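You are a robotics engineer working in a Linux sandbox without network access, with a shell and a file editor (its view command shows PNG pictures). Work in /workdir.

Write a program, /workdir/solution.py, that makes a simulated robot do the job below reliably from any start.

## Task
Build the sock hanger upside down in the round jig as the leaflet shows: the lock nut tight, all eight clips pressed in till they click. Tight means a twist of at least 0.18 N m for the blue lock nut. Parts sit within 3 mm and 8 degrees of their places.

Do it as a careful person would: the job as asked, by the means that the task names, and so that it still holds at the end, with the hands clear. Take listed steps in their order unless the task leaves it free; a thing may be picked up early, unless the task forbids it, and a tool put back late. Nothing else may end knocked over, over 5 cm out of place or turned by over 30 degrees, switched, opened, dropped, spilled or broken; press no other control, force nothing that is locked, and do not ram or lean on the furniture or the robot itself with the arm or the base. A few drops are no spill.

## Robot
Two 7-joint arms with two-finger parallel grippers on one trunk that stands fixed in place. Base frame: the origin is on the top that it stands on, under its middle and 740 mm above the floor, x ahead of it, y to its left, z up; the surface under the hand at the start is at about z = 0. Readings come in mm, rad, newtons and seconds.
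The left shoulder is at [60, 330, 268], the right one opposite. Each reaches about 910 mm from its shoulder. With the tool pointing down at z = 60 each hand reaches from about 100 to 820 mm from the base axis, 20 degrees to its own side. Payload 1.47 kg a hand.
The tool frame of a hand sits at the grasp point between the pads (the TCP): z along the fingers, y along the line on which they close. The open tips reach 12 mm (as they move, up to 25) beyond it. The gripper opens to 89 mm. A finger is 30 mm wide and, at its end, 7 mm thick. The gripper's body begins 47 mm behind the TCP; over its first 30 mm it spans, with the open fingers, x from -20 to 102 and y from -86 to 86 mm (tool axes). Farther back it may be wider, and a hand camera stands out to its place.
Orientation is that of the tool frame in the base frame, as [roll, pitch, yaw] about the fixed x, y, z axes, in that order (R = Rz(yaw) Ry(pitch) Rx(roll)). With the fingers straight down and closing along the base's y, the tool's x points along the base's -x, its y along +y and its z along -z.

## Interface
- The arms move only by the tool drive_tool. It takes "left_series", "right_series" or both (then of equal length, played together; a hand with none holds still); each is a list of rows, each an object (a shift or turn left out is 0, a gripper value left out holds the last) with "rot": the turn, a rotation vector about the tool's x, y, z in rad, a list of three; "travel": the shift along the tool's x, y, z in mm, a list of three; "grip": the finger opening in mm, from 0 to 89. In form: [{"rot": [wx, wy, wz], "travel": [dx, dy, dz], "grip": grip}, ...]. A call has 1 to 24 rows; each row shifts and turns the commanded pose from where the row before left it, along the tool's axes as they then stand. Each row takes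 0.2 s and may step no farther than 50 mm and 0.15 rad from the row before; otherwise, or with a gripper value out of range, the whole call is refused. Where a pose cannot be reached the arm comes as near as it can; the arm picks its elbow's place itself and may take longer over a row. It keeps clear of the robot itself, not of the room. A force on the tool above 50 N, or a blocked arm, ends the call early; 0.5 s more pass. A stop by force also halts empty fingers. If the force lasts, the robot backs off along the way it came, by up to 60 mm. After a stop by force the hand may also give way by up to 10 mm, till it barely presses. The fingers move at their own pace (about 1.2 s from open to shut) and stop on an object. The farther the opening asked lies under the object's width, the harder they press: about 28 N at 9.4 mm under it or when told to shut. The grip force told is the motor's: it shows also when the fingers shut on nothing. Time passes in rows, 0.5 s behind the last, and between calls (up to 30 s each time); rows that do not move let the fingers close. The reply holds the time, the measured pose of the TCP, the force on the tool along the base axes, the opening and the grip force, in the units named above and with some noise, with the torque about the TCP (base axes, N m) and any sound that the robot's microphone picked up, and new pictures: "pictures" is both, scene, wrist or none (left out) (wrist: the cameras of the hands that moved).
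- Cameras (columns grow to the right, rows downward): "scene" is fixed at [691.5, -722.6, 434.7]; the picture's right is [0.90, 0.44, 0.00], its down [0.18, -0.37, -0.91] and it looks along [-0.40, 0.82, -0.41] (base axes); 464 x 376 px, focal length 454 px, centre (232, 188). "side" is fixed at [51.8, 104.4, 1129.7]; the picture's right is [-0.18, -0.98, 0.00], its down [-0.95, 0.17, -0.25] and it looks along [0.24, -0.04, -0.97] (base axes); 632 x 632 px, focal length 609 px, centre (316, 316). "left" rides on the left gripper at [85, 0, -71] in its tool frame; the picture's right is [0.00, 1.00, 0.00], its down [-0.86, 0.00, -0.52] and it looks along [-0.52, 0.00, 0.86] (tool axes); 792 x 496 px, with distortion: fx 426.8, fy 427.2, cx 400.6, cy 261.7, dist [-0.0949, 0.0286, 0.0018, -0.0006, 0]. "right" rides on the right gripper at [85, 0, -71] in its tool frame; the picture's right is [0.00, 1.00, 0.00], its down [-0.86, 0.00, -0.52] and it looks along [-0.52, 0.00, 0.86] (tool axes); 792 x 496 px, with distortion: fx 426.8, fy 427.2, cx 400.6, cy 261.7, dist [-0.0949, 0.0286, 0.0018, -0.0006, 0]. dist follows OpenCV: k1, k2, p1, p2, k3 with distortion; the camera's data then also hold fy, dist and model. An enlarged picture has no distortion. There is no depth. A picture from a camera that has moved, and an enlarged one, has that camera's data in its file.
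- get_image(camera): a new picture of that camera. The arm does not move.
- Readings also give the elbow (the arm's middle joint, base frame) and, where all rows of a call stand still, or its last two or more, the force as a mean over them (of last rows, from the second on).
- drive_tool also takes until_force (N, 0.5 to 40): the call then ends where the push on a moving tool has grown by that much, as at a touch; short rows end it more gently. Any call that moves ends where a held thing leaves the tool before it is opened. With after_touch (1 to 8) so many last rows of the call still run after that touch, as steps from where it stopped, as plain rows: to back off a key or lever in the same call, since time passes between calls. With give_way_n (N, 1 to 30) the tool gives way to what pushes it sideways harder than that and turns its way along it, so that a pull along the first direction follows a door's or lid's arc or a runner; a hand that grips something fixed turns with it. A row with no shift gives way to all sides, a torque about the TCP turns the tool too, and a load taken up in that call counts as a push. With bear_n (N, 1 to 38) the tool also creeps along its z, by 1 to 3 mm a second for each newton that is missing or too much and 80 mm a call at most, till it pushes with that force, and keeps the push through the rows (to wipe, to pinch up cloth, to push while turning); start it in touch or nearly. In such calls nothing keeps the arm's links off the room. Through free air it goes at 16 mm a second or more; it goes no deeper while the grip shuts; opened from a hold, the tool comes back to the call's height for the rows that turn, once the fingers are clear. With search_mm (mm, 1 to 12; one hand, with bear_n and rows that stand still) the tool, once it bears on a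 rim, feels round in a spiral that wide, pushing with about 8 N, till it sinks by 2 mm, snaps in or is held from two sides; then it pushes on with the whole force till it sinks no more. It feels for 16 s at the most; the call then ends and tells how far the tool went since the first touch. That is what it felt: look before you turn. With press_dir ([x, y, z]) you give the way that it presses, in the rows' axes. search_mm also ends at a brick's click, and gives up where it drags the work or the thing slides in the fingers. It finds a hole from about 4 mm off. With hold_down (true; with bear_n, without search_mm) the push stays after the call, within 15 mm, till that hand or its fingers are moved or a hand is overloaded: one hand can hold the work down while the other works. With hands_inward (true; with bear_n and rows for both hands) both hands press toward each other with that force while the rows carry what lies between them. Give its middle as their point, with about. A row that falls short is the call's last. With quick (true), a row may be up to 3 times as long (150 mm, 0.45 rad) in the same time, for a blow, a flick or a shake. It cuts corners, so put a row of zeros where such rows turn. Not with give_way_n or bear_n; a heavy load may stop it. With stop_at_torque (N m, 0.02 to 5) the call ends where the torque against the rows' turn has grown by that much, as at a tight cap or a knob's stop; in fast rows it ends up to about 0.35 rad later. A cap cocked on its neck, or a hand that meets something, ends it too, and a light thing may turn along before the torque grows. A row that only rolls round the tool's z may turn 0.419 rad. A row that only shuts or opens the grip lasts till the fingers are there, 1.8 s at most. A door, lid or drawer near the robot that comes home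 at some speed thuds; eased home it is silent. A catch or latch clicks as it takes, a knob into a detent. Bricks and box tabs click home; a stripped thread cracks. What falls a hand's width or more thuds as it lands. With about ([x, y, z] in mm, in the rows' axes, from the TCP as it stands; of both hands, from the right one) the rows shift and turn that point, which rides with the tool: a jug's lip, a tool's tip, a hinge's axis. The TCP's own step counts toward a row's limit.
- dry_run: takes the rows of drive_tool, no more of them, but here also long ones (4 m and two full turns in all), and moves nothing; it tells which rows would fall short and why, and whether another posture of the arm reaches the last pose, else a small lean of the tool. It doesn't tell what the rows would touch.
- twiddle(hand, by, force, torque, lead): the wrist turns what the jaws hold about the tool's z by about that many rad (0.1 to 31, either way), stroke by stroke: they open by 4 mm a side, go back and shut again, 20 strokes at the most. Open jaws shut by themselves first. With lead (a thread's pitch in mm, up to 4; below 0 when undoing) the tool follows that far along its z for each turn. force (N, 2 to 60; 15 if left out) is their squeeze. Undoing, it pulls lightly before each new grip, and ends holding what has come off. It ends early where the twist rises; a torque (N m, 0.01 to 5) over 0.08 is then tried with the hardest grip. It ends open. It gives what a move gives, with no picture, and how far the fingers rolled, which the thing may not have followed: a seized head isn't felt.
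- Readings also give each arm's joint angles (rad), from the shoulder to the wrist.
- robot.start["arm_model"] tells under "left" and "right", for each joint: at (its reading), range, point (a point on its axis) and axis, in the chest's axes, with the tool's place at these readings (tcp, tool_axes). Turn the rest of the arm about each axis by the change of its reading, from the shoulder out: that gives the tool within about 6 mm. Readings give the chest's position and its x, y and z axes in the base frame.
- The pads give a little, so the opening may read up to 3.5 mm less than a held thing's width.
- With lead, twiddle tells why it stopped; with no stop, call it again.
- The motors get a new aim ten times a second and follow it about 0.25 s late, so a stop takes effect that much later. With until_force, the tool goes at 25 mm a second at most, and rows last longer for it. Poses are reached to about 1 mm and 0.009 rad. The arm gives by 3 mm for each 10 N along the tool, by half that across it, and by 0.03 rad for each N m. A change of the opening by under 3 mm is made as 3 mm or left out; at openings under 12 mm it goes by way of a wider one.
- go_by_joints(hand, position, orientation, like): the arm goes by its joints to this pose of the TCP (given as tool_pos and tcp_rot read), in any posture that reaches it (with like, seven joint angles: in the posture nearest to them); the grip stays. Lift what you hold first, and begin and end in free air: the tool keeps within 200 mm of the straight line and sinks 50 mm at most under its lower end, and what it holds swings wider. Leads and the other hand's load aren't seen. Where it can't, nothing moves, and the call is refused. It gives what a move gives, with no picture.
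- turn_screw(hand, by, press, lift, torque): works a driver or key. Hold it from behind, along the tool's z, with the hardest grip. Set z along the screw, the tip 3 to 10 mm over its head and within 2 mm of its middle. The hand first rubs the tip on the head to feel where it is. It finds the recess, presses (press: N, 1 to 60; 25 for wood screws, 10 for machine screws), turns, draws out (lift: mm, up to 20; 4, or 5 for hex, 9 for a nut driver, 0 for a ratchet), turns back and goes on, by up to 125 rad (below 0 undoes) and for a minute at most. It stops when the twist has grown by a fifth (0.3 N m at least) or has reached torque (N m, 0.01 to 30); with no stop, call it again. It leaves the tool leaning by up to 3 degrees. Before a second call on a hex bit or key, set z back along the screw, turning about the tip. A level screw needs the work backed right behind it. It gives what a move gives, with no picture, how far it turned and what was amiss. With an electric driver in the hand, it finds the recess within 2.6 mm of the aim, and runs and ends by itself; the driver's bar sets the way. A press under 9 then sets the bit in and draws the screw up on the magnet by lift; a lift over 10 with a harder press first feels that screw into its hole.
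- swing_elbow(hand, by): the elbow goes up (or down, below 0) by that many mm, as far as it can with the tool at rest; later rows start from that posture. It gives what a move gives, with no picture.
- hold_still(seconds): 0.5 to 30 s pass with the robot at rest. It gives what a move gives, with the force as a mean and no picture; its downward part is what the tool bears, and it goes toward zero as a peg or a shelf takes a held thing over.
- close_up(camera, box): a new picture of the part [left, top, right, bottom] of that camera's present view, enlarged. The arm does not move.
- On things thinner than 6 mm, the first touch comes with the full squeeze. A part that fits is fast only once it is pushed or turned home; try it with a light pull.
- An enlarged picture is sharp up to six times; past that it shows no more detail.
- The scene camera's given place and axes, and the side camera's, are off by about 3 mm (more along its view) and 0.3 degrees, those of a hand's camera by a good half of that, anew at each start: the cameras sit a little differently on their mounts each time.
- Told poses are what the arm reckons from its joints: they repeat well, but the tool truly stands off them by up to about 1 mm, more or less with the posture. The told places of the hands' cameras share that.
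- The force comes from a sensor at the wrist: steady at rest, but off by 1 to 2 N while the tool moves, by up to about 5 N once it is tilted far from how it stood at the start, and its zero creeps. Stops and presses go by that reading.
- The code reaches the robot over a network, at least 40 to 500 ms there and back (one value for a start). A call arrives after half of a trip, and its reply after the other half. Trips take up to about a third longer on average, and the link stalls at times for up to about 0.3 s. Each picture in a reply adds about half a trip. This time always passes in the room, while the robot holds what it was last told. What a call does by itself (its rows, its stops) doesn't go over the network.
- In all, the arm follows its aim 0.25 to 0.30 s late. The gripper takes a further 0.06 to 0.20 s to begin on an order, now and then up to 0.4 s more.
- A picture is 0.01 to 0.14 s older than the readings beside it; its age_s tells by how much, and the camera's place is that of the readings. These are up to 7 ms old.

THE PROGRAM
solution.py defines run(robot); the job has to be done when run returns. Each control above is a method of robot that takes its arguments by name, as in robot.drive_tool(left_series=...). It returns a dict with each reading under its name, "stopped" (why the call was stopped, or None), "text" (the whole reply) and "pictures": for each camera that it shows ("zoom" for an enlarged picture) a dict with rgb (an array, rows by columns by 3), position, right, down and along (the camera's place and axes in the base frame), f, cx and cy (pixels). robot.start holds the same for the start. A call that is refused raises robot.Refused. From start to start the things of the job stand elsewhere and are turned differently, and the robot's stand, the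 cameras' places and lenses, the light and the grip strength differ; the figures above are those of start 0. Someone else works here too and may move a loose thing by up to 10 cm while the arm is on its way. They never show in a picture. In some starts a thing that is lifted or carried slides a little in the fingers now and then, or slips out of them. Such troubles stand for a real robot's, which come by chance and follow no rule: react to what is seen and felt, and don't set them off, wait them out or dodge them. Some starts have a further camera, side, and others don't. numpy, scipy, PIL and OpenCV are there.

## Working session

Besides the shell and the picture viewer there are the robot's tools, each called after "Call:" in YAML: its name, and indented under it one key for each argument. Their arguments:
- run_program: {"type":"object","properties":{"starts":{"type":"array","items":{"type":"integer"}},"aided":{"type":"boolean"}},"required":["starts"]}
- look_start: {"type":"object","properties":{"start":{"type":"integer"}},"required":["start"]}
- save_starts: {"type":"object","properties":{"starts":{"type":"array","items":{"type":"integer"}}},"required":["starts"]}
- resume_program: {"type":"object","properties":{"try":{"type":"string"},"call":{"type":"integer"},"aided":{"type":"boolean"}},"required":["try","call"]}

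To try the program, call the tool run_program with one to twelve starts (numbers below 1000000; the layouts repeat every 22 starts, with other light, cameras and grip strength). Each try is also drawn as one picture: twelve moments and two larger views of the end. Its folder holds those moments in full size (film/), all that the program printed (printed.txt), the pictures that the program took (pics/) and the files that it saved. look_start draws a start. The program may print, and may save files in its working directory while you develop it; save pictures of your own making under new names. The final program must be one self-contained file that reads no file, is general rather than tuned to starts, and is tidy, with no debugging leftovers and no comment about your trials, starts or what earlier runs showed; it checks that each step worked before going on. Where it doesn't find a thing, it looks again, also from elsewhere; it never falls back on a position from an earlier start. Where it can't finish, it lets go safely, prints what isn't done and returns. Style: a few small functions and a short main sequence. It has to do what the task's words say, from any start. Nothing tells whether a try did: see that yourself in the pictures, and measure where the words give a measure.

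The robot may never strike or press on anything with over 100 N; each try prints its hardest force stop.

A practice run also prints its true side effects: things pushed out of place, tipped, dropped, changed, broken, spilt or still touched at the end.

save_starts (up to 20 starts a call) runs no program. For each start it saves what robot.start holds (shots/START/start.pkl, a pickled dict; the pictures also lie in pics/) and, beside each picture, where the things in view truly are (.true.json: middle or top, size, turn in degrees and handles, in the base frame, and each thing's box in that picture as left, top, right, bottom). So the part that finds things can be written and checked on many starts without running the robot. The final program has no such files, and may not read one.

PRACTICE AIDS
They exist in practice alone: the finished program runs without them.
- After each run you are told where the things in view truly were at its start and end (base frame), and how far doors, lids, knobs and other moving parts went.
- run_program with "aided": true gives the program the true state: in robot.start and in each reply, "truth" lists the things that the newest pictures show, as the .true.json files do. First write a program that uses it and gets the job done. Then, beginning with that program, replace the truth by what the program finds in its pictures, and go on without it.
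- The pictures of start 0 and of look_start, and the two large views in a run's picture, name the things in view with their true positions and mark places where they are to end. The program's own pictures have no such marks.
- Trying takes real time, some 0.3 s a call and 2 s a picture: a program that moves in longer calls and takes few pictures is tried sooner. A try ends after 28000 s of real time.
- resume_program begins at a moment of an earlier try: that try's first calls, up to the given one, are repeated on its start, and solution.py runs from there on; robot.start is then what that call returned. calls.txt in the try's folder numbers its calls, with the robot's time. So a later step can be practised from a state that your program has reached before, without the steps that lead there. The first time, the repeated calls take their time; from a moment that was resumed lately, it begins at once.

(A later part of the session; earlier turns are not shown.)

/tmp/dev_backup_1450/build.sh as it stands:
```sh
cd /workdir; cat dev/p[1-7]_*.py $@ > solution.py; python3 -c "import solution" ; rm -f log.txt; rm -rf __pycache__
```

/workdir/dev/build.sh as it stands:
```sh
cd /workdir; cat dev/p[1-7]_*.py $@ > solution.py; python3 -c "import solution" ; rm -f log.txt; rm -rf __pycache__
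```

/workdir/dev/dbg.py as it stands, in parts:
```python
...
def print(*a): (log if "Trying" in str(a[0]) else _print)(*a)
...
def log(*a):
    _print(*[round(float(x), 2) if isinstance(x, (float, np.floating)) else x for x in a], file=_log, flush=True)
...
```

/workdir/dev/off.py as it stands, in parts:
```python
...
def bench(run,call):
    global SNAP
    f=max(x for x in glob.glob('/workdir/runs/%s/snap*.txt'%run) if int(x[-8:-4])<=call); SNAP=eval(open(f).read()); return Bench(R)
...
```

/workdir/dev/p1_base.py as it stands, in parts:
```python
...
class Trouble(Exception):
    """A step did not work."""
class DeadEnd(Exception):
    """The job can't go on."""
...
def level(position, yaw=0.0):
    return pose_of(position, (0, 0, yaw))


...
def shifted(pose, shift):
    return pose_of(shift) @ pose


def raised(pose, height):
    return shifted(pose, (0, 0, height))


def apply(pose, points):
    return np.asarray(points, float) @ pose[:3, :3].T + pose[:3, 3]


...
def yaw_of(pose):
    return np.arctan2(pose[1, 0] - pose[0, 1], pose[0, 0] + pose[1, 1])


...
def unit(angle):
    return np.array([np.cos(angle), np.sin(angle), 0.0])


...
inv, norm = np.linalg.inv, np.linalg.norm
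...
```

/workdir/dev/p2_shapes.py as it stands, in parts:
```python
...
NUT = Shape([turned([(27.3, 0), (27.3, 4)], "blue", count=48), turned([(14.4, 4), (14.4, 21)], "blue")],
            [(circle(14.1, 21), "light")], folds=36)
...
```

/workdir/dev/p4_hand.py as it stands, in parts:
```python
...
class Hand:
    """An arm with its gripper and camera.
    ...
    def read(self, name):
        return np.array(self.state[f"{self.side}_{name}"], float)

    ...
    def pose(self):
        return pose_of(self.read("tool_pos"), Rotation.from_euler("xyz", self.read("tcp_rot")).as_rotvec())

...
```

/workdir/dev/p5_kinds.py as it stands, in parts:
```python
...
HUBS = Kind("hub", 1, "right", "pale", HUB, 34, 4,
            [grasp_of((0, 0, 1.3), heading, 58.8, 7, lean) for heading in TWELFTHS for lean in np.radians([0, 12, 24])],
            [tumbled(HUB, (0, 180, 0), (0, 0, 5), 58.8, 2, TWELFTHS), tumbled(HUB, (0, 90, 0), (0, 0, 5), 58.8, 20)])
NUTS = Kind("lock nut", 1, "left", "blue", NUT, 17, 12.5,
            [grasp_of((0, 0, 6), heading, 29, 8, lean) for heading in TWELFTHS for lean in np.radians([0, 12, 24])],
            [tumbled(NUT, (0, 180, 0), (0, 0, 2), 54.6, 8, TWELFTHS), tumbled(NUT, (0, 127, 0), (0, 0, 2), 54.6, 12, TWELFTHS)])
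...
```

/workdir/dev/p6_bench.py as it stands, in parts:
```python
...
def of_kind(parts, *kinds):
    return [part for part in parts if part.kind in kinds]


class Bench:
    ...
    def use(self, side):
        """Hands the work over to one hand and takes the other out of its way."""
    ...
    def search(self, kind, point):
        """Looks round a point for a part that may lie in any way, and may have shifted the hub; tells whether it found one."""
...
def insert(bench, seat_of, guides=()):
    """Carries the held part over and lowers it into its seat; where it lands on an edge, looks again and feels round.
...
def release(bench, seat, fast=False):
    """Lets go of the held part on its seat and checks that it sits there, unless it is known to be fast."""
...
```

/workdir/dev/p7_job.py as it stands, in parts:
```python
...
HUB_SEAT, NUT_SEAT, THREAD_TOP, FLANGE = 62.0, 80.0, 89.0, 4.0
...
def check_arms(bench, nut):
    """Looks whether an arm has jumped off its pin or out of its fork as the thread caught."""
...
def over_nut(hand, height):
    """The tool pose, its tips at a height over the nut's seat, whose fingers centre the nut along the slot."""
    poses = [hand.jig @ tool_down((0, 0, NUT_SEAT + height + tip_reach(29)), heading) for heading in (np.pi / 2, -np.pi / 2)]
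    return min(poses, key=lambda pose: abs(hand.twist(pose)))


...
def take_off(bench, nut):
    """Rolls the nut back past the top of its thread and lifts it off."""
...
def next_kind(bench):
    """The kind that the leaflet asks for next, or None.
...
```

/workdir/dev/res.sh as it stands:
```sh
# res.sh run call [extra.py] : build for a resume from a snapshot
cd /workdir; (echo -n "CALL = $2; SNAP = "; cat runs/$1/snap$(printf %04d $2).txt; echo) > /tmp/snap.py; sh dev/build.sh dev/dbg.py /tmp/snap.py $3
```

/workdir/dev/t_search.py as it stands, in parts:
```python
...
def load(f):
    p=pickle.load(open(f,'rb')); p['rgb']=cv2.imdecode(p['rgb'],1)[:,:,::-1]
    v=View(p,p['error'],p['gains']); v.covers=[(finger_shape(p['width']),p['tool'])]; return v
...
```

Call:
run_program:
  starts: [76,81,79,73,78,83]

```text
start 76: the program ran to its end; ended at 1331 s after 647 calls; force stops 0; side effects: none; picture: runs/049_start76/film.png
truly, at the start (base frame, mm): white hanger hook middle [457.0, -137.0, 50.0], turned -98.0 degrees; grey pinned hub middle [361.0, -213.0, 9.0], turned -101.0 degrees; long teal arm middle [159.0, 175.0, 8.0], turned -66.0 degrees; short orange arm middle [178.0, 467.0, 8.0], turned -76.0 degrees; long teal arm middle [290.0, 276.0, 8.0], turned -88.0 degrees; short orange arm middle [248.0, 466.0, 8.0], turned -104.0 degrees; long teal arm middle [331.0, 318.0, 8.0], turned -87.0 degrees; short orange arm middle [339.0, 476.0, 8.0], turned -106.0 degrees; long teal arm middle [432.0, 319.0, 8.0], turned -82.0 degrees; short orange arm middle [474.0, 452.0, 8.0], turned -92.0 degrees; yellow swivel clip middle [180.0, -174.0, 31.0], turned -78.0 degrees; yellow swivel clip middle [189.0, -219.0, 31.0], turned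 -78.0 degrees; yellow swivel clip middle [199.0, -263.0, 31.0], turned -78.0 degrees; yellow swivel clip middle [209.0, -308.0, 31.0], turned -78.0 degrees; yellow swivel clip middle [228.0, -163.0, 31.0], turned -78.0 degrees; yellow swivel clip middle [238.0, -208.0, 31.0], turned -78.0 degrees
truly, at the end (base frame, mm): white hanger hook middle [365.0, 50.0, 50.0], turned -88.0 degrees; grey pinned hub middle [364.0, 50.0, 71.0], turned 1.0 degrees; long teal arm middle [365.0, 126.0, 80.0], turned 90.0 degrees; short orange arm middle [405.0, 90.0, 80.0], turned 44.0 degrees; long teal arm middle [289.0, 51.0, 80.0], turned -180.0 degrees; short orange arm middle [324.0, 91.0, 80.0], turned 134.0 degrees; long teal arm middle [365.0, -25.0, 80.0], turned -89.0 degrees; short orange arm middle [324.0, 10.0, 80.0], turned -134.0 degrees; long teal arm middle [439.0, 50.0, 80.0], turned -1.0 degrees; short orange arm middle [405.0, 10.0, 80.0], turned -45.0 degrees; yellow swivel clip middle [430.0, -14.0, 102.0], turned -44.0 degrees; yellow swivel clip middle [300.0, -15.0, 102.0], turned 44.0 degrees; yellow swivel clip middle [300.0, 116.0, 102.0], turned -45.0 degrees; yellow swivel clip middle [430.0, 114.0, 102.0], turned -134.0 degrees; yellow swivel clip middle [492.0, 50.0, 102.0], turned -180.0 degrees; yellow swivel clip middle [365.0, -78.0, 102.0], turned 90.0 degrees
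The sock hanger is built.

start 81: the program ran to its end; ended at 1296 s after 745 calls; force stops 0; side effects: none; picture: runs/049_start81/film.png
truly, at the start (base frame, mm): white hanger hook middle [552.0, -341.0, 50.0], turned -91.0 degrees; grey pinned hub middle [458.0, -471.0, 9.0], turned -62.0 degrees; long teal arm middle [125.0, -10.0, 8.0], turned -95.0 degrees; short orange arm middle [114.0, 179.0, 8.0], turned -105.0 degrees; short orange arm middle [299.0, 281.0, 8.0], turned -86.0 degrees; long teal arm middle [306.0, 66.0, 8.0], turned -71.0 degrees; short orange arm middle [245.0, 238.0, 8.0], turned -108.0 degrees; long teal arm middle [363.0, 53.0, 8.0], turned -94.0 degrees; short orange arm middle [422.0, 183.0, 8.0], turned -114.0 degrees; yellow swivel clip middle [202.0, -350.0, 31.0], turned -51.0 degrees; yellow swivel clip middle [231.0, -386.0, 31.0], turned -51.0 degrees; yellow swivel clip middle [260.0, -421.0, 31.0], turned -51.0 degrees; yellow swivel clip middle [290.0, -457.0, 31.0], turned -51.0 degrees; yellow swivel clip middle [241.0, -319.0, 31.0], turned -51.0 degrees; yellow swivel clip middle [270.0, -354.0, 31.0], turned -51.0 degrees; yellow swivel clip middle [299.0, -390.0, 31.0], turned -51.0 degrees
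truly, at the end (base frame, mm): white hanger hook middle [365.0, -150.0, 50.0], turned -91.0 degrees; grey pinned hub middle [365.0, -151.0, 71.0], turned -92.0 degrees; long teal arm middle [364.0, -226.0, 80.0], turned -89.0 degrees; short orange arm middle [405.0, -191.0, 80.0], turned -43.0 degrees; long teal arm middle [365.0, -76.0, 80.0], turned 91.0 degrees; short orange arm middle [405.0, -110.0, 80.0], turned 47.0 degrees; long teal arm middle [290.0, -150.0, 80.0], turned -180.0 degrees; short orange arm middle [324.0, -191.0, 80.0], turned -134.0 degrees; long teal arm middle [440.0, -150.0, 80.0], turned 1.0 degrees; short orange arm middle [325.0, -110.0, 80.0], turned 135.0 degrees; yellow swivel clip middle [365.0, -23.0, 102.0], turned -89.0 degrees; yellow swivel clip middle [237.0, -150.0, 102.0], turned 0.0 degrees; yellow swivel clip middle [429.0, -85.0, 102.0], turned 47.0 degrees; yellow swivel clip middle [365.0, -278.0, 102.0], turned 90.0 degrees; yellow swivel clip middle [493.0, -149.0, 102.0], turned 1.0 degrees; yellow swivel clip middle [300.0, -216.0, 102.0], turned 43.0 degrees
The sock hanger is built.

start 79: the program ran to its end; ended at 1223 s after 687 calls; force stops 0; side effects: none; picture: runs/049_start79/film.png
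truly, at the start (base frame, mm): white hanger hook middle [438.0, -175.0, 50.0], turned -105.0 degrees; grey pinned hub middle [334.0, -188.0, 9.0], turned -73.0 degrees; long teal arm middle [158.0, 214.0, 8.0], turned -94.0 degrees; short orange arm middle [183.0, 362.0, 8.0], turned -123.0 degrees; long teal arm middle [266.0, 306.0, 8.0], turned -100.0 degrees; short orange arm middle [197.0, 460.0, 8.0], turned -126.0 degrees; long teal arm middle [313.0, 270.0, 8.0], turned -89.0 degrees; short orange arm middle [322.0, 404.0, 8.0], turned -73.0 degrees; long teal arm middle [358.0, 270.0, 8.0], turned -94.0 degrees; short orange arm middle [479.0, 388.0, 8.0], turned -55.0 degrees; yellow swivel clip middle [142.0, -70.0, 31.0], turned -85.0 degrees; yellow swivel clip middle [146.0, -116.0, 31.0], turned -85.0 degrees; yellow swivel clip middle [151.0, -161.0, 31.0], turned -85.0 degrees; yellow swivel clip middle [155.0, -207.0, 31.0], turned -85.0 degrees; yellow swivel clip middle [192.0, -65.0, 31.0], turned -85.0 degrees; yellow swivel clip middle [196.0, -111.0, 31.0], turned -85.0 degrees
truly, at the end (base frame, mm): white hanger hook middle [365.0, 50.0, 50.0], turned -91.0 degrees; grey pinned hub middle [364.0, 51.0, 71.0], turned 179.0 degrees; long teal arm middle [365.0, 126.0, 80.0], turned 90.0 degrees; short orange arm middle [324.0, 10.0, 80.0], turned -134.0 degrees; long teal arm middle [289.0, 51.0, 80.0], turned -179.0 degrees; short orange arm middle [324.0, 92.0, 80.0], turned 135.0 degrees; long teal arm middle [365.0, -24.0, 80.0], turned -89.0 degrees; short orange arm middle [405.0, 91.0, 80.0], turned 45.0 degrees; long teal arm middle [440.0, 51.0, 80.0], turned 0.0 degrees; short orange arm middle [405.0, 11.0, 80.0], turned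 -44.0 degrees; yellow swivel clip middle [366.0, -77.0, 102.0], turned 90.0 degrees; yellow swivel clip middle [365.0, 179.0, 102.0], turned -89.0 degrees; yellow swivel clip middle [300.0, 116.0, 102.0], turned -44.0 degrees; yellow swivel clip middle [300.0, -15.0, 102.0], turned 43.0 degrees; yellow swivel clip middle [492.0, 51.0, 102.0], turned 179.0 degrees; yellow swivel clip middle [237.0, 50.0, 102.0], turned 0.0 degrees
The sock hanger is built.

start 73: the program ran to its end; ended at 1511 s after 895 calls; force stops 0; side effects: none; picture: runs/049_start73/film.png
truly, at the start (base frame, mm): white hanger hook middle [448.0, -253.0, 50.0], turned -114.0 degrees; grey pinned hub middle [465.0, -422.0, 9.0], turned -86.0 degrees; long teal arm middle [193.0, 134.0, 8.0], turned -103.0 degrees; short orange arm middle [239.0, 360.0, 8.0], turned -85.0 degrees; long teal arm middle [280.0, 194.0, 8.0], turned -73.0 degrees; short orange arm middle [276.0, 385.0, 8.0], turned -91.0 degrees; long teal arm middle [336.0, 218.0, 8.0], turned -85.0 degrees; short orange arm middle [460.0, 320.0, 8.0], turned -93.0 degrees; long teal arm middle [384.0, 213.0, 8.0], turned -93.0 degrees; short orange arm middle [316.0, 368.0, 8.0], turned -87.0 degrees; yellow swivel clip middle [196.0, -202.0, 31.0], turned -87.0 degrees; yellow swivel clip middle [199.0, -248.0, 31.0], turned -87.0 degrees; yellow swivel clip middle [201.0, -294.0, 31.0], turned -87.0 degrees; yellow swivel clip middle [203.0, -340.0, 31.0], turned -87.0 degrees; yellow swivel clip middle [246.0, -199.0, 31.0], turned -87.0 degrees; yellow swivel clip middle [248.0, -245.0, 31.0], turned -87.0 degrees
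truly, at the end (base frame, mm): white hanger hook middle [365.0, -50.0, 50.0], turned -92.0 degrees; grey pinned hub middle [365.0, -50.0, 71.0], turned -1.0 degrees; long teal arm middle [365.0, 25.0, 80.0], turned 90.0 degrees; short orange arm middle [405.0, -9.0, 80.0], turned 46.0 degrees; long teal arm middle [290.0, -49.0, 80.0], turned -180.0 degrees; short orange arm middle [325.0, -9.0, 80.0], turned 135.0 degrees; long teal arm middle [440.0, -50.0, 80.0], turned 0.0 degrees; short orange arm middle [405.0, -90.0, 80.0], turned -45.0 degrees; long teal arm middle [365.0, -126.0, 80.0], turned -90.0 degrees; short orange arm middle [324.0, -91.0, 80.0], turned -135.0 degrees; yellow swivel clip middle [430.0, -114.0, 102.0], turned 134.0 degrees; yellow swivel clip middle [300.0, -115.0, 102.0], turned 41.0 degrees; yellow swivel clip middle [300.0, 15.0, 102.0], turned -48.0 degrees; yellow swivel clip middle [429.0, 15.0, 102.0], turned -135.0 degrees; yellow swivel clip middle [237.0, -50.0, 102.0], turned -2.0 degrees; yellow swivel clip middle [365.0, -178.0, 102.0], turned -93.0 degrees
The sock hanger is built.

start 78: the program ran to its end; ended at 1413 s after 687 calls; force stops 0; side effects: none; picture: runs/049_start78/film.png
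truly, at the start (base frame, mm): white hanger hook middle [497.0, -55.0, 50.0], turned -63.0 degrees; grey pinned hub middle [490.0, -204.0, 9.0], turned -83.0 degrees; long teal arm middle [218.0, 295.0, 8.0], turned -95.0 degrees; short orange arm middle [113.0, 462.0, 8.0], turned -105.0 degrees; long teal arm middle [287.0, 320.0, 8.0], turned -71.0 degrees; short orange arm middle [255.0, 512.0, 8.0], turned -74.0 degrees; long teal arm middle [348.0, 366.0, 8.0], turned -85.0 degrees; short orange arm middle [318.0, 517.0, 8.0], turned -85.0 degrees; long teal arm middle [405.0, 402.0, 8.0], turned -95.0 degrees; short orange arm middle [463.0, 499.0, 8.0], turned -97.0 degrees; yellow swivel clip middle [233.0, -127.0, 31.0], turned -60.0 degrees; yellow swivel clip middle [256.0, -167.0, 31.0], turned -60.0 degrees; yellow swivel clip middle [279.0, -207.0, 31.0], turned -60.0 degrees; yellow swivel clip middle [302.0, -247.0, 31.0], turned -60.0 degrees; yellow swivel clip middle [276.0, -102.0, 31.0], turned -60.0 degrees; yellow swivel clip middle [299.0, -142.0, 31.0], turned -60.0 degrees
truly, at the end (base frame, mm): white hanger hook middle [365.0, 150.0, 50.0], turned -92.0 degrees; grey pinned hub middle [365.0, 150.0, 71.0], turned -2.0 degrees; long teal arm middle [441.0, 149.0, 80.0], turned 0.0 degrees; short orange arm middle [324.0, 191.0, 80.0], turned 136.0 degrees; long teal arm middle [365.0, 226.0, 80.0], turned 90.0 degrees; short orange arm middle [325.0, 110.0, 80.0], turned -135.0 degrees; long teal arm middle [290.0, 150.0, 80.0], turned -180.0 degrees; short orange arm middle [406.0, 191.0, 80.0], turned 46.0 degrees; long teal arm middle [365.0, 75.0, 80.0], turned -89.0 degrees; short orange arm middle [405.0, 109.0, 80.0],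 turned -44.0 degrees; yellow swivel clip middle [430.0, 85.0, 102.0], turned 132.0 degrees; yellow swivel clip middle [301.0, 86.0, 102.0], turned -132.0 degrees; yellow swivel clip middle [300.0, 215.0, 102.0], turned -44.0 degrees; yellow swivel clip middle [430.0, 216.0, 102.0], turned -138.0 degrees; yellow swivel clip middle [493.0, 150.0, 102.0], turned 179.0 degrees; yellow swivel clip middle [237.0, 150.0, 102.0], turned -1.0 degrees
The sock hanger is built.

start 83: the program ran to its end; ended at 1311 s after 709 calls; force stops 0; side effects: none; picture: runs/049_start83/film.png
truly, at the start (base frame, mm): white hanger hook middle [511.0, -102.0, 50.0], turned -120.0 degrees; grey pinned hub middle [522.0, -291.0, 9.0], turned -93.0 degrees; long teal arm middle [200.0, 177.0, 8.0], turned -111.0 degrees; short orange arm middle [187.0, 410.0, 8.0], turned -111.0 degrees; long teal arm middle [288.0, 273.0, 8.0], turned -102.0 degrees; short orange arm middle [294.0, 465.0, 8.0], turned -79.0 degrees; long teal arm middle [354.0, 313.0, 8.0], turned -91.0 degrees; short orange arm middle [337.0, 476.0, 8.0], turned -88.0 degrees; long teal arm middle [424.0, 295.0, 8.0], turned -91.0 degrees; short orange arm middle [451.0, 461.0, 8.0], turned -65.0 degrees; yellow swivel clip middle [249.0, -134.0, 31.0], turned -88.0 degrees; yellow swivel clip middle [251.0, -180.0, 31.0], turned -88.0 degrees; yellow swivel clip middle [252.0, -226.0, 31.0], turned -88.0 degrees; yellow swivel clip middle [254.0, -272.0, 31.0], turned -88.0 degrees; yellow swivel clip middle [299.0, -132.0, 31.0], turned -88.0 degrees; yellow swivel clip middle [301.0, -178.0, 31.0], turned -88.0 degrees
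truly, at the end (base frame, mm): white hanger hook middle [365.0, 50.0, 50.0], turned -92.0 degrees; grey pinned hub middle [365.0, 50.0, 71.0], turned -3.0 degrees; long teal arm middle [366.0, 125.0, 80.0], turned 91.0 degrees; short orange arm middle [405.0, 90.0, 80.0], turned 47.0 degrees; long teal arm middle [290.0, 51.0, 80.0], turned -180.0 degrees; short orange arm middle [406.0, 10.0, 80.0], turned -43.0 degrees; long teal arm middle [365.0, -25.0, 80.0], turned -90.0 degrees; short orange arm middle [325.0, 91.0, 80.0], turned 136.0 degrees; long teal arm middle [441.0, 50.0, 80.0], turned 1.0 degrees; short orange arm middle [324.0, 10.0, 80.0], turned -135.0 degrees; yellow swivel clip middle [237.0, 50.0, 102.0], turned 1.0 degrees; yellow swivel clip middle [301.0, 115.0, 102.0], turned -45.0 degrees; yellow swivel clip middle [431.0, -14.0, 102.0], turned 135.0 degrees; yellow swivel clip middle [429.0, 116.0, 102.0], turned -136.0 degrees; yellow swivel clip middle [493.0, 51.0, 102.0], turned 0.0 degrees; yellow swivel clip middle [365.0, -77.0, 102.0], turned -90.0 degrees
The sock hanger is built.
```

```bash
cd /workdir; for r in runs/049_*; do echo "== $r"; grep -E "TROUBLE|DROP|FINAL|^flange|^cpu" $r/log.txt | cut -c1-200; done; cp solution.py /tmp/sol_049.py
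```

```text
== runs/049_start73
TROUBLE the lock nut had to come off again
TROUBLE the lock nut had to come off again
flange -0.19 79.45
FINAL [(0.66, -0.6, 0.2), (0.56, 0.0, 0.8), (0.63, -0.8, 0.2), (0.59, -1.8, 0.6), (0.51, -0.3, -0.7), (0.74, -1.1, 0.7), (0.53, 0.0, 0.2), (0.64, -1.8, -0.2), (0.63, -1.1, 0.3)]
FINAL [(0.66, 0.2, 0.1), (0.64, 0.6, 0.5), (0.65, 0.4, -0.0), (0.57, -0.6, 0.9), (0.46, 0.2, -0.4), (0.78, -0.1, 0.1), (0.58, 0.4, 0.2), (0.59, -0.9, 0.2), (0.71, 0.3, 0.3)]
cpu 93.19
== runs/049_start76
flange -0.08 79.45
FINAL [(0.67, 0.2, 0.2), (0.64, -0.4, -0.1), (0.71, 1.3, 0.4), (0.68, -0.5, 0.8), (0.56, 0.2, 0.2), (0.78, 0.7, -0.2), (0.8, 0.6, 1.5), (0.66, -0.3, 0.1), (0.6, -0.6, 0.7)]
cpu 46.54
== runs/049_start78
TROUBLE the teal arm could not go straight to a seat
flange -0.12 79.45
FINAL [(0.65, 0.4, -0.1), (0.74, 0.5, 0.7), (0.64, 0.2, -0.1), (0.67, 1.2, -0.1), (0.6, -0.5, -0.6), (0.79, 1.2, 0.0), (0.74, -0.2, 0.9), (0.64, -0.7, -0.3), (0.68, -0.1, -1.0)]
cpu 58.45
== runs/049_start79
flange 0.44 79.93
FINAL [(0.71, -2.3, 0.2), (0.58, -2.1, 1.2), (0.69, -0.1, 0.1), (0.69, -0.8, 1.2), (0.57, -0.4, -0.8), (0.77, -1.2, 0.3), (0.71, -0.6, 0.9), (0.64, -1.6, -0.1), (0.61, -0.5, 0.9)]
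FINAL [(0.71, 0.1, 0.0), (0.65, -0.2, 0.5), (0.71, 1.3, 0.9), (0.68, 0.8, 0.3), (0.56, 0.9, 0.1), (0.79, 1.2, 0.4), (0.73, 0.2, 0.8), (0.65, 0.7, -0.6), (0.66, 0.6, 0.6)]
cpu 53.54
== runs/049_start81
TROUBLE the teal arm could not go straight to a seat
TROUBLE the orange arm could not go straight to a seat
flange 0.23 79.92
FINAL [(0.59, -0.3, 0.2), (0.65, -0.8, -0.1), (0.52, 0.2, 0.4), (0.72, 0.4, 0.1), (0.55, -0.6, 1.0), (0.5, -0.1, 0.7), (0.51, -0.1, -0.5), (0.6, -0.7, 0.2), (0.62, -0.4, -0.2)]
cpu 62.28
== runs/049_start83
TROUBLE the orange arm slipped out of the fingers
  DROP call 169 304.7 [472.7 308.9 139.2] ] heard: thud stopped in row 5 (left hand): the held thing left the tool; the commanded pose is now the measured one
flange 0.6 79.92
FINAL [(0.68, -1.0, 0.2), (0.6, 0.1, 1.2), (0.52, -0.8, -1.4), (0.66, -0.7, -0.2), (0.55, -0.7, 0.9), (0.79, -0.9, 0.5), (0.73, -0.3, 1.1), (0.66, -1.4, 0.3), (0.67, -0.4, -0.9)]
FINAL [(0.7, 0.1, 0.0), (0.68, 0.8, 0.7), (0.51, -0.2, -1.2), (0.66, 0.2, -0.1), (0.67, 0.2, 0.7), (0.77, 0.2, 0.3), (0.74, 0.2, 1.0), (0.65, -0.5, 0.2), (0.67, 0.6, -0.9)]
cpu 65.09
```

View /workdir/runs/049_start81/film.png

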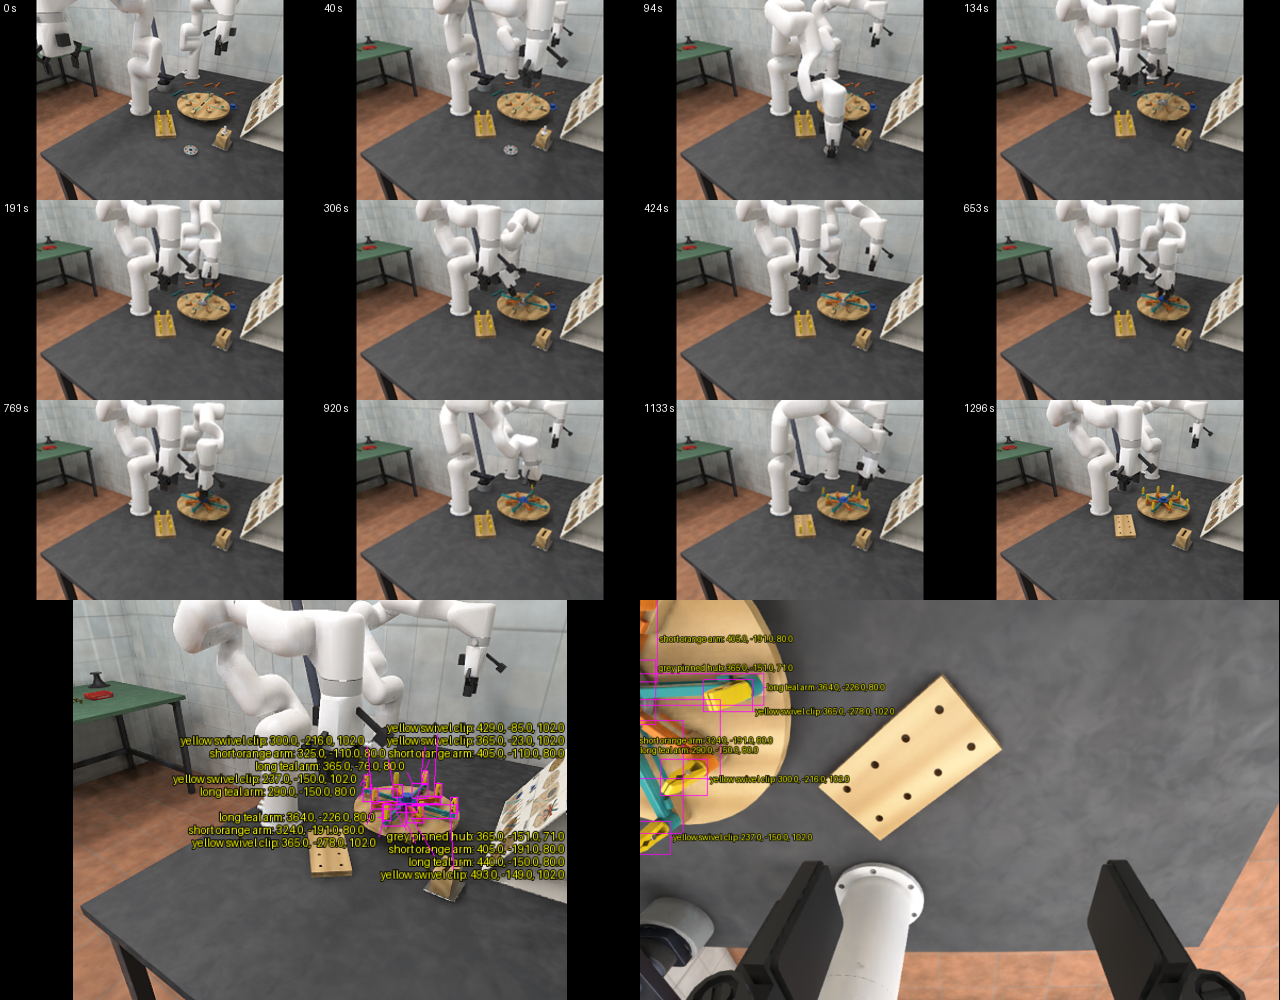

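```bash
cd /workdir && sh dev/ev2.sh 049_start73 900; grep -nE "^ARM|TROUBLE|BUILT lock|heard" runs/049_start73/log.txt | cut -c1-220 | head -60
```

```text
Bho Bhu Bor Bor Bor Bor Bte Bte Bte Bte Blo 
!to_come_off_again L0 S056:0.87@360,239,11/0 S060:0.59@349,-124,74/8 p(1 8>0) h-0.41 Bte Blo 
!to_come_off_again L1 S072:0.81@359,238,11/0 S076:0.66@282,-49,79/1 p(1 1>0) h1.85 Bte Blo Bcl Bcl Bcl Bcl Bcl Bcl Bcl Bcl 
FINAL [(0.66, -0.6, 0.2), (0.56, 0.0, 0.8), (0.63, -0.8, 0.2), (0.59, -1.8, 0.6), (0.51, -0.3, -0.7), (0.74, -1.1, 0.7), (0.53, 0.0, 0.2), (0.64, -1.8 FINAL [(0.66, 0.2, 0.1), (0.64, 0.6, 0.5), (0.65, 0.4, -0.0), (0.57, -0.6, 0.9), (0.46, 0.2, -0.4), (0.78, -0.1, 0.1), (0.58, 0.4, 0.2), (0.59, -0.9, 
275:BUILT lock nut [-2.05 0.53 89.00 | 0.01 0.00 -179.48]
285:ARM 7 0.69 0.6
288:ARM 1 0.63 0.73
291:ARM 3 0.61 0.94
294:ARM 5 0.66 1.25
297:ARM 0 0.67 1.54
300:ARM 2 0.7 1.52
303:ARM 6 0.65 1.55
306:ARM 4 0.09 0.0
309:TROUBLE the lock nut had to come off again
370:BUILT lock nut [-1.82 0.73 89.00 | 0.01 -0.00 -179.92]
380:ARM 7 0.67 1.01
383:ARM 1 0.63 3.15
386:ARM 3 0.61 1.26
389:ARM 5 0.65 1.12
392:ARM 0 0.66 1.5
395:ARM 2 0.65 10.04
398:ARM 6 0.65 1.57
401:ARM 4 0.69 1.79
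404:TROUBLE the lock nut had to come off again
463:BUILT lock nut [-2.39 0.21 89.00 | -0.01 -0.00 90.16]
473:ARM 7 0.67 1.27
476:ARM 1 0.67 1.19
479:ARM 3 0.63 0.83
482:ARM 5 0.64 1.01
485:ARM 0 0.66 1.84
488:ARM 6 0.66 1.53
491:ARM 4 0.67 1.35
494:ARM 2 0.67 1.72
583:  . r 1125.2 drive 6 {'bear_n': 18, 'give_way_n': 1.5} [438.4   7.9 129. ] F [-0.4  0.  16. ] T [ 0.15  0.12 -0.06] w 13.2 J3 0.4 heard: snap
629:  . r 1177.9 drive 6 {'bear_n': 30, 'give_way_n': 1.5} [309.9  24.  129.5] F [-1.  -1.8 30.9] T [-0.29  0.32 -0.03] w 12.9 J3 0.6 heard: snap
675:  . r 1229.9 drive 6 {'bear_n': 30, 'give_way_n': 1.5} [ 294.8 -108.4  127.9] F [-0.1 -1.8 30.8] T [-0.18 -0.01  0.01] w 13.2 J3 0.3 heard: snap
705:  . r 1268.9 drive 6 {'bear_n': 12, 'give_way_n': 1.5} [ 437.  -120.1  128.3] F [-1.8 -0.1 11.2] T [ 0.07  0.12 -0.01] w 12.0 J3 0.3 heard: snap
750:  . r 1320.9 drive 6 {'bear_n': 24, 'give_way_n': 1.5} [369.9  77.6 126.9] F [-0.8 -1.6 24.8] T [-0.1   0.12  0.  ] w 13.2 J3 0.5 heard: snap
785:  . r 1365.3 drive 6 {'bear_n': 24, 'give_way_n': 1.5} [493.7 -53.9 127.1] F [-1.9 -1.6 24.3] T [ 0.13  0.04 -0.01] w 13.2 J3 0.5 heard: snap
819:  . r 1404.2 drive 6 {'bear_n': 18, 'give_way_n': 1.5} [ 370.7 -179.2  126.8] F [-1.7  0.4 17.1] T [-0.01  0.11 -0.03] w 13.2 J3 0.3 heard: snap
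851:  . r 1447.1 drive 6 {'bear_n': 24, 'give_way_n': 1.5} [236.2 -49.1 125.4] F [-0.9 -0.8 24. ] T [ 0.    0.17 -0.03] w 12.0 J3 0.6 heard: snap
```

```bash
cd /workdir && sed -n 250,283p runs/049_start73/log.txt | cut -c1-220; echo ...; sed -n 352,372p runs/049_start73/log.txt | cut -c1-220; echo; for r in runs/04[7-9]_* runs/026_* runs/020_*; do echo $r $(grep -E "BUILT lock|come off" $r/log.txt | cut -c1-40 | sed 's/BUILT lock nut//; s/TROUBLE the lock nut had to//'); done; grep -E "BUILT (hub|hook|teal|orange)|fit measure HUB" runs/049_start73/log.txt | cut -c1-100 | head -30
```

```text
   fit measure JIG 1.00 n129 d [-0.45 0.06 -0.06 | -0.00 0.00 0.05]
   fit measure teal 0.85 n227 d [0.02 -0.04 0.01 | 0.00 0.01 0.17]
BUILT teal arm [-23.55 0.55 72.01 | 0.01 -0.00 -179.49]
ADVANCE 284 10
plan lock nut [464. 131.  10.] 12 lean 0 -> 0 cpu 1.95
look v049 left 466.0 [465.  131.3  81.2] hd 30 J [ 1.   0.2 -0.5  2.3  0.2  0.7  0.9]
   fit inspect NUT 0.81 n154 d [1.41 0.23 0.26 | -0.00 0.02 -1.47]
   fit inspect NUT 0.82 n154 d [-1.41 -0.24 0.26 | 0.00 -0.02 -2.59]
  . l 470.1 drive 7 {'until_force': 4} [466.7 131.3  31.1] F [-0.5  0.1 -0.2] T [-0.02 -0.09  0.  ] w 45.1 J3 -0.5 
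  . l 471.5 drive 1 {} [466.7 131.3  31.1] F [-0.5  0.   0.1] T [-0.01 -0.07  0.  ] w 28.8 J3 -0.5 
  . l 473.3 drive 6 {'until_force': 12} [466.6 131.2  57.4] F [-0.7  0.3 -0.2] T [-0.04 -0.11 -0.01] w 28.8 J3 -0.5 
look v050 left 478.9 [363.9 -51.7 139.8] hd -60 J [ 1.1  0.2 -0.2  2.1  0.   0.9 -0.2]
   fit measure_load NUT 0.53 n113 d [1.00 -0.36 -0.01 | -0.00 0.00 0.13]
   fit measure_load NUT 0.61 n112 d [0.07 -0.85 -0.96 | -0.84 1.68 -0.06]
   fit measure_load NUT 0.61 n112 d [-0.04 -0.89 4.84 | -0.85 1.70 -0.12]
   fit measure_load NUT 0.61 n112 d [-1.60 -1.81 1.22 | -5.51 9.83 0.20]
   fit measure_load NUT 0.59 n113 d [1.67 0.10 1.03 | 3.87 -6.40 -0.29]
   fit measure JIG 1.00 n174 d [-0.13 0.22 0.01 | -0.00 0.00 0.00]
   over [ 0.78 -0.24 19.92] [-0.22 -0.15 -0.13]
  . l 483.5 drive 10 {'until_force': 4} [363.9 -51.2 120.2] F [-0.3  0.3  0.3] T [-0.05 -0.06  0.  ] w 28.8 J3 -0.3 stopped in row 7 (left hand): TOUCH
height 8.31
  . l 486.9 drive 9 {'until_force': 12} [363.  -49.8 165.1] F [-0.9  0.3 -0.5] T [-0.04 -0.13  0.  ] w 34.7 J3 -0.3 
look v051 left 488.9 [363.3 -50.  165.6] hd -60 J [ 1.2  0.1 -0.3  2.1  0.1  0.9 -0.2]
   fit measure JIG 1.00 n177 d [-0.04 0.30 0.01 | -0.00 0.00 -0.02]
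   fit measure NUT 0.62 n153 d [0.01 0.15 0.00 | -0.00 0.01 0.52]
BUILT lock nut [-2.05 0.53 89.00 | 0.01 0.00 -179.48]
ADVANCE 307 11
look v052 left 495.1 [316.3 -57.8 231.1] hd -172 J [ 1.1 -0.  -0.1  2.  -0.   1.1 -2. ]
look v053 left 498.6 [363.1 -99.9 231.1] hd -91 J [ 1.2  0.2 -0.3  1.8  0.1  1.2 -0.7]
look v054 left 502.2 [412.6 -60.  231.5] hd -11 J [ 1.2  0.2 -0.4  1.8  0.1  1.2  0.6]
look v055 left 505.8 [382.6  -5.5 231.4] hd 69 J [ 1.2 -0.  -0.4  2.1 -0.   1.1  2. ]
   fit measure JIG 0.92 n145 d [0.18 0.06 0.05 | -0.00 0.00 -0.01]
   fit measure NUT 0.70 n153 d [-0.10 -0.09 -0.01 | 0.00 0.01 2.96]
   fit measure JIG 0.92 n145 d [0.18 0.06 0.05 | -0.00 0.00 -0.01]
...
plan lock nut [360. 239.  11.] 12 lean 0 -> 0 cpu 2.08
  . l 634.8 drive 8 {'until_force': 4} [360.5 239.   31. ] F [-0.4  0.5  0.1] T [-0.08 -0.07  0.  ] w 45.1 J3 0.3 
  . l 636.2 drive 1 {} [360.3 239.1  31.1] F [-0.6  0.6  0.5] T [-0.09 -0.09  0.  ] w 28.3 J3 0.3 
  . l 638.0 drive 6 {'until_force': 12} [360.6 239.3  57.1] F [-0.8  0.3  0. ] T [-0.04 -0.11  0.  ] w 28.3 J3 0.3 
look v066 left 644.1 [364.3 -52.3 139.9] hd -90 J [ 0.3  0.2  0.6  2.1 -0.1  0.9 -0.6]
   fit measure_load NUT 0.52 n113 d [1.38 -0.36 -0.01 | 0.00 0.01 -0.11]
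   fit measure_load NUT 0.66 n112 d [0.60 -0.35 -0.86 | 0.06 1.01 0.16]
   fit measure_load NUT 0.67 n112 d [0.46 -0.35 4.96 | 0.06 1.01 0.17]
   fit measure_load NUT 0.67 n112 d [-1.37 -0.35 1.14 | 0.10 10.47 0.22]
   fit measure_load NUT 0.64 n112 d [2.45 -0.36 1.31 | 0.05 -8.47 0.07]
   fit measure JIG 1.00 n147 d [-0.17 0.30 0.01 | -0.00 -0.00 0.01]
   over [-0.05 -0.04 19.11] [-0.32  0.21 -0.39]
  . l 648.8 drive 10 {'until_force': 4} [364.7 -51.  120.3] F [-0.4  0.4  0.7] T [-0.04 -0.08  0.01] w 28.3 J3 0.6 stopped in row 7 (left hand): TOUCH
height 8.52
  . l 652.4 drive 9 {'until_force': 12} [363.9 -50.7 165.1] F [-0.1  0.4  0.1] T [-0.05 -0.02  0.  ] w 34.7 J3 0.6 
look v067 left 654.2 [364.1 -50.6 165. ] hd -90 J [ 0.3  0.1  0.6  2.1 -0.1  0.9 -0.6]
   fit measure JIG 1.00 n153 d [-0.04 0.27 0.01 | -0.00 -0.00 -0.00]
   fit measure NUT 0.72 n154 d [-0.12 -0.12 0.00 | 0.00 0.01 0.08]
BUILT lock nut [-1.82 0.73 89.00 | 0.01 -0.00 -179.92]
ADVANCE 414 11
look v068 left 659.3 [315.7 -56.9 231.3] hd -172 J [ 0.3 -0.   0.7  2.1  0.   1.1 -2. ]

runs/047_start10
runs/047_start12 [-0.29 0.38 89.00 | 0.01 come off aga Trying again: the lock nut had to come o [1.13 -0.15 89.00 | -0.01
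runs/047_start13
runs/047_start15
runs/047_start17
runs/048_start29 [-0.09 0.28 89.00 | -0.01
runs/048_start32
runs/048_start35 [-0.33 -0.52 89.00 | -0.0
runs/048_start37
runs/048_start39 [-0.47 -0.67 89.00 | 0.01 come off aga Trying again: the lock nut had to come o [0.20 -0.18 89.00 | -0.01
runs/048_start53 [-0.76 0.43 89.00 | -0.01
runs/049_start73 [-2.05 0.53 89.00 | 0.01 come off aga Trying again: the lock nut had to come o [-1.82 0.73 89.00 | 0.01 come off aga Trying again: the lock nut had to come o [-2.39 0.21 89.00 | -0.01
runs/049_start76 [-1.28 0.53 89.00 | -0.01
runs/049_start78 [1.37 0.51 89.00 | 0.01 0
runs/049_start79 [-0.98 -0.50 89.00 | 0.01
runs/049_start81 [-1.49 0.03 89.00 | -0.01
runs/049_start83 [-0.35 0.31 89.00 | 0.01
runs/026_start14 [-0.30 -0.02 80.00 | 0.00
runs/026_start18 [-1.59 -0.16 80.00 | 0.00
runs/026_start31 [-1.23 -0.27 80.00 | 0.00
runs/026_start38 [-1.45 0.01 80.00 | -0.00
runs/026_start4 [-0.29 -0.27 80.00 | 0.00
runs/026_start5 [0.97 0.07 80.00 | 0.00 0
runs/020_start11 [-0.09 -0.38 80.00 | 0.00
runs/020_start14
runs/020_start16 [-0.65 -0.20 80.00 | 0.01
runs/020_start19 [-0.71 -0.05 80.00 | 0.00
runs/020_start4
runs/020_start9 [-0.11 -0.34 80.00 | 0.00
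BUILT hook [1.09 -0.43 58.00 | 0.00 0.00 1.16]
   fit measure HUB 0.94 n194 d [-1.09 1.30 -0.00 | -0.00 -0.01 -0.31]
BUILT hub [-1.09 1.30 62.00 | -0.00 -0.01 -0.31]
   fit measure HUB 0.92 n179 d [-0.16 0.01 -0.00 | 0.00 0.00 -0.08]
BUILT orange arm [13.22 -13.80 72.00 | -0.00 -0.00 -45.11]
   fit measure HUB 0.95 n176 d [-0.63 -0.19 -0.00 | -0.00 0.00 1.17]
BUILT orange arm [12.61 15.65 72.00 | 0.00 -0.00 43.17]
   fit measure HUB 0.90 n147 d [-0.23 -0.72 -0.00 | -0.00 -0.00 -0.42]
BUILT orange arm [-17.89 15.48 72.00 | 0.00 -0.00 133.52]
   fit measure HUB 0.87 n23 d [-0.06 0.03 0.00 | -0.00 0.00 -0.24]
BUILT orange arm [-17.44 -14.51 72.00 | 0.01 0.00 -132.42]
   fit measure HUB 0.76 n79 d [0.12 0.24 -0.00 | 0.00 0.00 0.31]
BUILT teal arm [19.64 0.92 71.99 | -0.00 -0.01 -0.55]
   fit measure HUB 0.00 n0 d [0.00 0.00 -0.00 | 0.00 0.00 -0.00]
BUILT teal arm [-1.86 22.11 72.01 | -0.01 0.01 88.59]
   fit measure HUB 0.00 n0 d [0.00 0.00 0.00 | 0.00 0.00 0.00]
BUILT teal arm [-2.37 -21.53 72.00 | 0.00 0.00 -88.46]
   fit measure HUB 0.00 n0 d [0.00 0.00 -0.00 | 0.00 -0.00 -0.00]
BUILT teal arm [-23.55 0.55 72.01 | 0.01 -0.00 -179.49]
   fit measure HUB 0.33 n0 d [0.81 -0.85 -0.00 | -0.00 0.00 4.05]
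   fit measure HUB 0.41 n90 d [1.00 -0.67 -0.00 | -0.00 -0.00 1.64]
   fit measure HUB 0.00 n0 d [0.00 0.00 0.00 | 0.00 0.00 0.00]
BUILT teal arm [-23.38 0.35 72.01 | 0.02 -0.00 -179.62]
   fit measure HUB 0.33 n0 d [-0.27 -1.19 -0.00 | -0.00 0.00 1.64]
   fit measure HUB 0.55 n77 d [-0.05 -0.51 -0.00 | -0.00 0.00 3.35]
   fit measure HUB 0.59 n43 d [0.04 0.09 -0.00 | -0.00 0.00 1.77]
BUILT teal arm [-4.18 20.28 71.99 | 0.01 -0.01 87.94]
```

```bash
cd /workdir && python3 - <<'EOF'
import glob,re
for f in sorted(glob.glob('runs/04[7-9]_*/log.txt')+glob.glob('runs/026_*/log.txt')):
    L=open(f).read().split('\n')
    for i,l in enumerate(L):
        if l.startswith('BUILT lock'):
            j=i
            while not L[j].startswith('plan lock'): j-=1
            seg=L[j:i]
            ml=[x for x in seg if 'measure_load' in x][:2]
            t=[x for x in seg if 'TOUCH' in x]
            h=[x for x in seg if x.startswith('height')]
            m=[x for x in seg if 'measure NUT' in x]
            k=i+1; pop=[]
            while k<len(L) and not L[k].startswith(('BUILT','flange')):
                if L[k].startswith('ARM'):
                    w=L[k].split()
                    if float(w[2])<.38 or float(w[3])>3.3: pop.append(w[1])
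                k+=1
            print(f[5:16],'POP'+','.join(pop) if pop else '---', '|'.join(re.sub(r'.*NUT (\S+) n\d+ d',r'\1',x) for x in ml), h[-1][7:] if h else '', re.search(r'F \[.*?\]',t[-1])[0] if t else 'notouch', re.sub(r'.*d ','',m[0])[:13] if m else '')
EOF
```

```text
026_start14 --- 0.60 [1.05 -0.09 -0.01 | 0.00 -0.01 0.13]|0.64 [1.27 -0.09 -0.15 | 0.02 -1.25 0.06] 8.99 F [0.4 0.2 0.4] [0.02 -0.30 0
026_start18 --- 0.64 [0.99 -0.36 0.00 | 0.00 0.01 0.02]|0.73 [0.56 -0.34 -0.28 | 0.08 1.01 0.21] 8.84 F [ 0.6 -1.5  0.5] [1.59 0.16 0.
026_start31 --- 0.68 [-0.07 0.98 -0.00 | 0.01 -0.01 0.01]|0.71 [-0.11 0.93 -0.41 | 0.71 -0.43 -0.05] 9.0 F [-0.3  0.4 -0.3] [0.85 -0.94 0
026_start38 --- 0.59 [0.60 -0.04 -0.01 | 0.00 0.01 0.04]|0.66 [-0.24 -0.07 -0.74 | 0.05 0.86 0.11] 9.43 F [ 0.7  0.7 -0.3] [1.45 -0.01 0
026_start4/ --- 0.39 [1.37 -0.05 -0.01 | -0.00 0.01 -0.36]|0.66 [0.19 -0.12 -1.61 | -0.00 1.04 0.04] 8.7 F [-0.4  0.4  0.4] [0.29 0.27 0.
026_start5/ --- 0.60 [-0.59 0.20 0.00 | 0.00 0.01 -0.04]|0.68 [-0.92 0.19 -0.01 | 0.02 1.25 0.10] 8.42 F [0.1 0.1 0.1] [-0.97 -0.07 
047_start12 POP1 0.54 [0.33 -0.28 -0.01 | 0.00 -0.01 -0.02]|0.64 [-0.04 -0.28 -0.80 | -0.01 -0.71 0.14] 8.63 F [ 0.2 -0.8 -0.3] [0.24 0.00 0.
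047_start12 --- 0.62 [0.90 -0.21 -0.00 | -0.01 0.00 0.04]|0.65 [0.51 -0.89 -0.68 | -0.73 0.44 0.01] 9.4 F [ 0.3 -0.7  0.2] [0.05 0.19 0.
048_start29 --- 0.46 [2.41 0.94 -0.00 | -0.00 0.01 0.16]|0.68 [1.63 0.44 -1.12 | -0.33 0.89 0.05] 8.39 F [ 0.1 -0.3  0.3] [0.13 -0.17 0
048_start35 --- 0.61 [1.23 0.46 -0.00 | 0.00 0.01 -0.11]|0.68 [0.69 0.44 -0.42 | 0.07 1.05 -0.06] 8.86 F [0.4 0.  0.5] [0.52 -0.31 0
048_start39 POP7 0.49 [1.39 -0.15 -0.00 | 0.00 0.01 0.17]|0.62 [0.47 -0.19 -0.97 | 0.04 1.31 0.05] 8.44 F [-0.3  0.   0.5] [0.41 -0.12 0
048_start39 --- 0.41 [1.29 -0.49 -0.01 | 0.00 0.01 0.04]|0.68 [-0.04 -0.25 -1.74 | 0.07 1.25 -0.19] 8.12 F [-0.1 -0.2  0.6] [0.02 0.26 0.
048_start53 --- 0.68 [-0.46 -0.50 -0.01 | -0.01 -0.01 -0.05]|0.72 [-0.40 -0.90 -0.26 | -0.88 -0.19 -0.07] 8.54 F [0.4 0.4 0.6] [-0.27 0.48 0
049_start73 POP4 0.53 [1.00 -0.36 -0.01 | -0.00 0.00 0.13]|0.61 [0.07 -0.85 -0.96 | -0.84 1.68 -0.06] 8.31 F [-0.3  0.3  0.3] [0.01 0.15 0.
049_start73 POP2 0.52 [1.38 -0.36 -0.01 | 0.00 0.01 -0.11]|0.66 [0.60 -0.35 -0.86 | 0.06 1.01 0.16] 8.52 F [-0.4  0.4  0.7] [-0.12 -0.12 
049_start73 --- 0.52 [0.42 0.77 -0.00 | -0.01 0.01 0.26]|0.63 [0.47 0.12 -0.59 | -1.16 0.10 0.21] 8.26 F [-0.4  1.   0.7] [-0.04 0.59 0
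049_start76 --- 0.52 [-0.73 -0.37 -0.00 | -0.01 0.01 -0.09]|0.61 [-0.93 -0.74 -0.12 | -1.16 0.72 -0.12] 8.47 F [ 0.4 -0.1  0.4] [0.34 0.41 0.
049_start78 --- 0.63 [0.70 -0.09 0.00 | 0.00 -0.01 0.26]|0.67 [1.41 -0.13 0.68 | -0.01 -0.80 0.00] 8.49 F [0.5 0.2 0.7] [0.91 -0.28 0
049_start79 --- 0.62 [-1.48 0.29 -0.01 | 0.00 0.01 0.08]|0.69 [-2.29 0.30 -0.59 | -0.01 1.45 0.06] 8.7 F [0.1 0.  0.8] [0.67 -0.02 0
049_start81 --- 0.55 [0.33 0.05 -0.00 | -0.01 0.01 0.20]|0.66 [-0.07 -0.58 -0.62 | -1.12 0.63 -0.21] 8.37 F [0.1 0.2 0.2] [0.56 0.51 0.
049_start83 --- 0.66 [0.92 -0.87 -0.00 | 0.00 -0.01 0.08]|0.67 [1.13 -0.88 0.11 | 0.02 -0.46 0.03] 8.41 F [-0.5 -0.5  1.7] [0.62 -0.20 0
```

```bash
cd /workdir && cat > dev/pop_test.py <<'EOF'
SETBACKS = 200
VARIANTS, CYCLES = "ABCD", 64
_v = {"n": 0, "now": None}
_move = Hand.move
def move(self, goal, step=30, curved=False, **o):
    if self.load and self.load.kind is NUTS and step == 2.5 and o.get("until_force") == 4:
        v = _v["now"] = VARIANTS[_v["n"] % len(VARIANTS)]; _v["n"] += 1
        if v == "B":
            _move(self, raised(goal, 5 + 12), 2.5, **o)
            return _move(self, raised(goal, 10), 0.3, until_force=1.5)
        if v == "C":
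            s = 1.3 * unit(_rng.uniform(0, 7)); _move(self, shifted(self.pose, s), 2); goal = shifted(goal, s)
        if v == "D":
            return _move(self, raised(goal, 5 + 11.3), 2.5, **o)
    return _move(self, goal, step, curved, **o)
Hand.move = move
def lock(bench, nut):
    hand = bench.use("left")
    T = hand.robot.get_image(camera="scene").get("truth", [])
    T = T if isinstance(T, list) else sum(T.values(), [])
    arms = [apply(inv(hand.jig), t["centre"]) for t in T if " arm" in t["name"]]
    off = [min(norm(a - (r * unit(k * np.pi / 4) + (0, 0, 79.5))) for k, r in enumerate((75.3, 57.3) * 4)) for a in arms]
    bad = len(arms) < 8 or max(off) > 3.6
    log("CYCLE", _v["n"], _v["now"], "POP" if bad else "ok", np.round(off, 1), nut.pose[:2, 3], [(t["name"][:4], t["centre"], t["yaw"], t["tilt"]) for t in T if "hook" in t["name"] or "hub" in t["name"] or "nut" in t["name"]])
    if _v["n"] >= CYCLES: raise DeadEnd("test over")
    if bad: check_arms(bench, nut)
    take_off(bench, nut)
    if next_kind(bench) is not NUTS: raise Trouble("the lock nut had to come off again")
    hub, = of_kind(bench.built, HUBS); hub.pose[:2, 3] = nut.pose[:2, 3]
    yaw = yaw_of(inv(hand.jig) @ over_nut(hand, 0) @ hand.load.held)
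    insert(bench, lambda: level((*hub.pose[:2, 3], NUT_SEAT), yaw))
    release(bench, level((*hub.pose[:2, 3], THREAD_TOP), yaw), fast=True)
EOF
sh dev/res.sh 049_start73 284 dev/pop_test.py; sed -n 280,290p runs/049_start73/calls.txt | cut -c1-150
```

```text
280 451.1 s drive_tool
281 452.3 s drive_tool
282 454.7 s drive_tool
283 456.5 s drive_tool
284 457.3 s drive_tool
285 459.5 s dry_run
286 459.6 s dry_run
287 460.4 s drive_tool
288 464.0 s drive_tool
289 465.2 s drive_tool
290 466.0 s drive_tool
```

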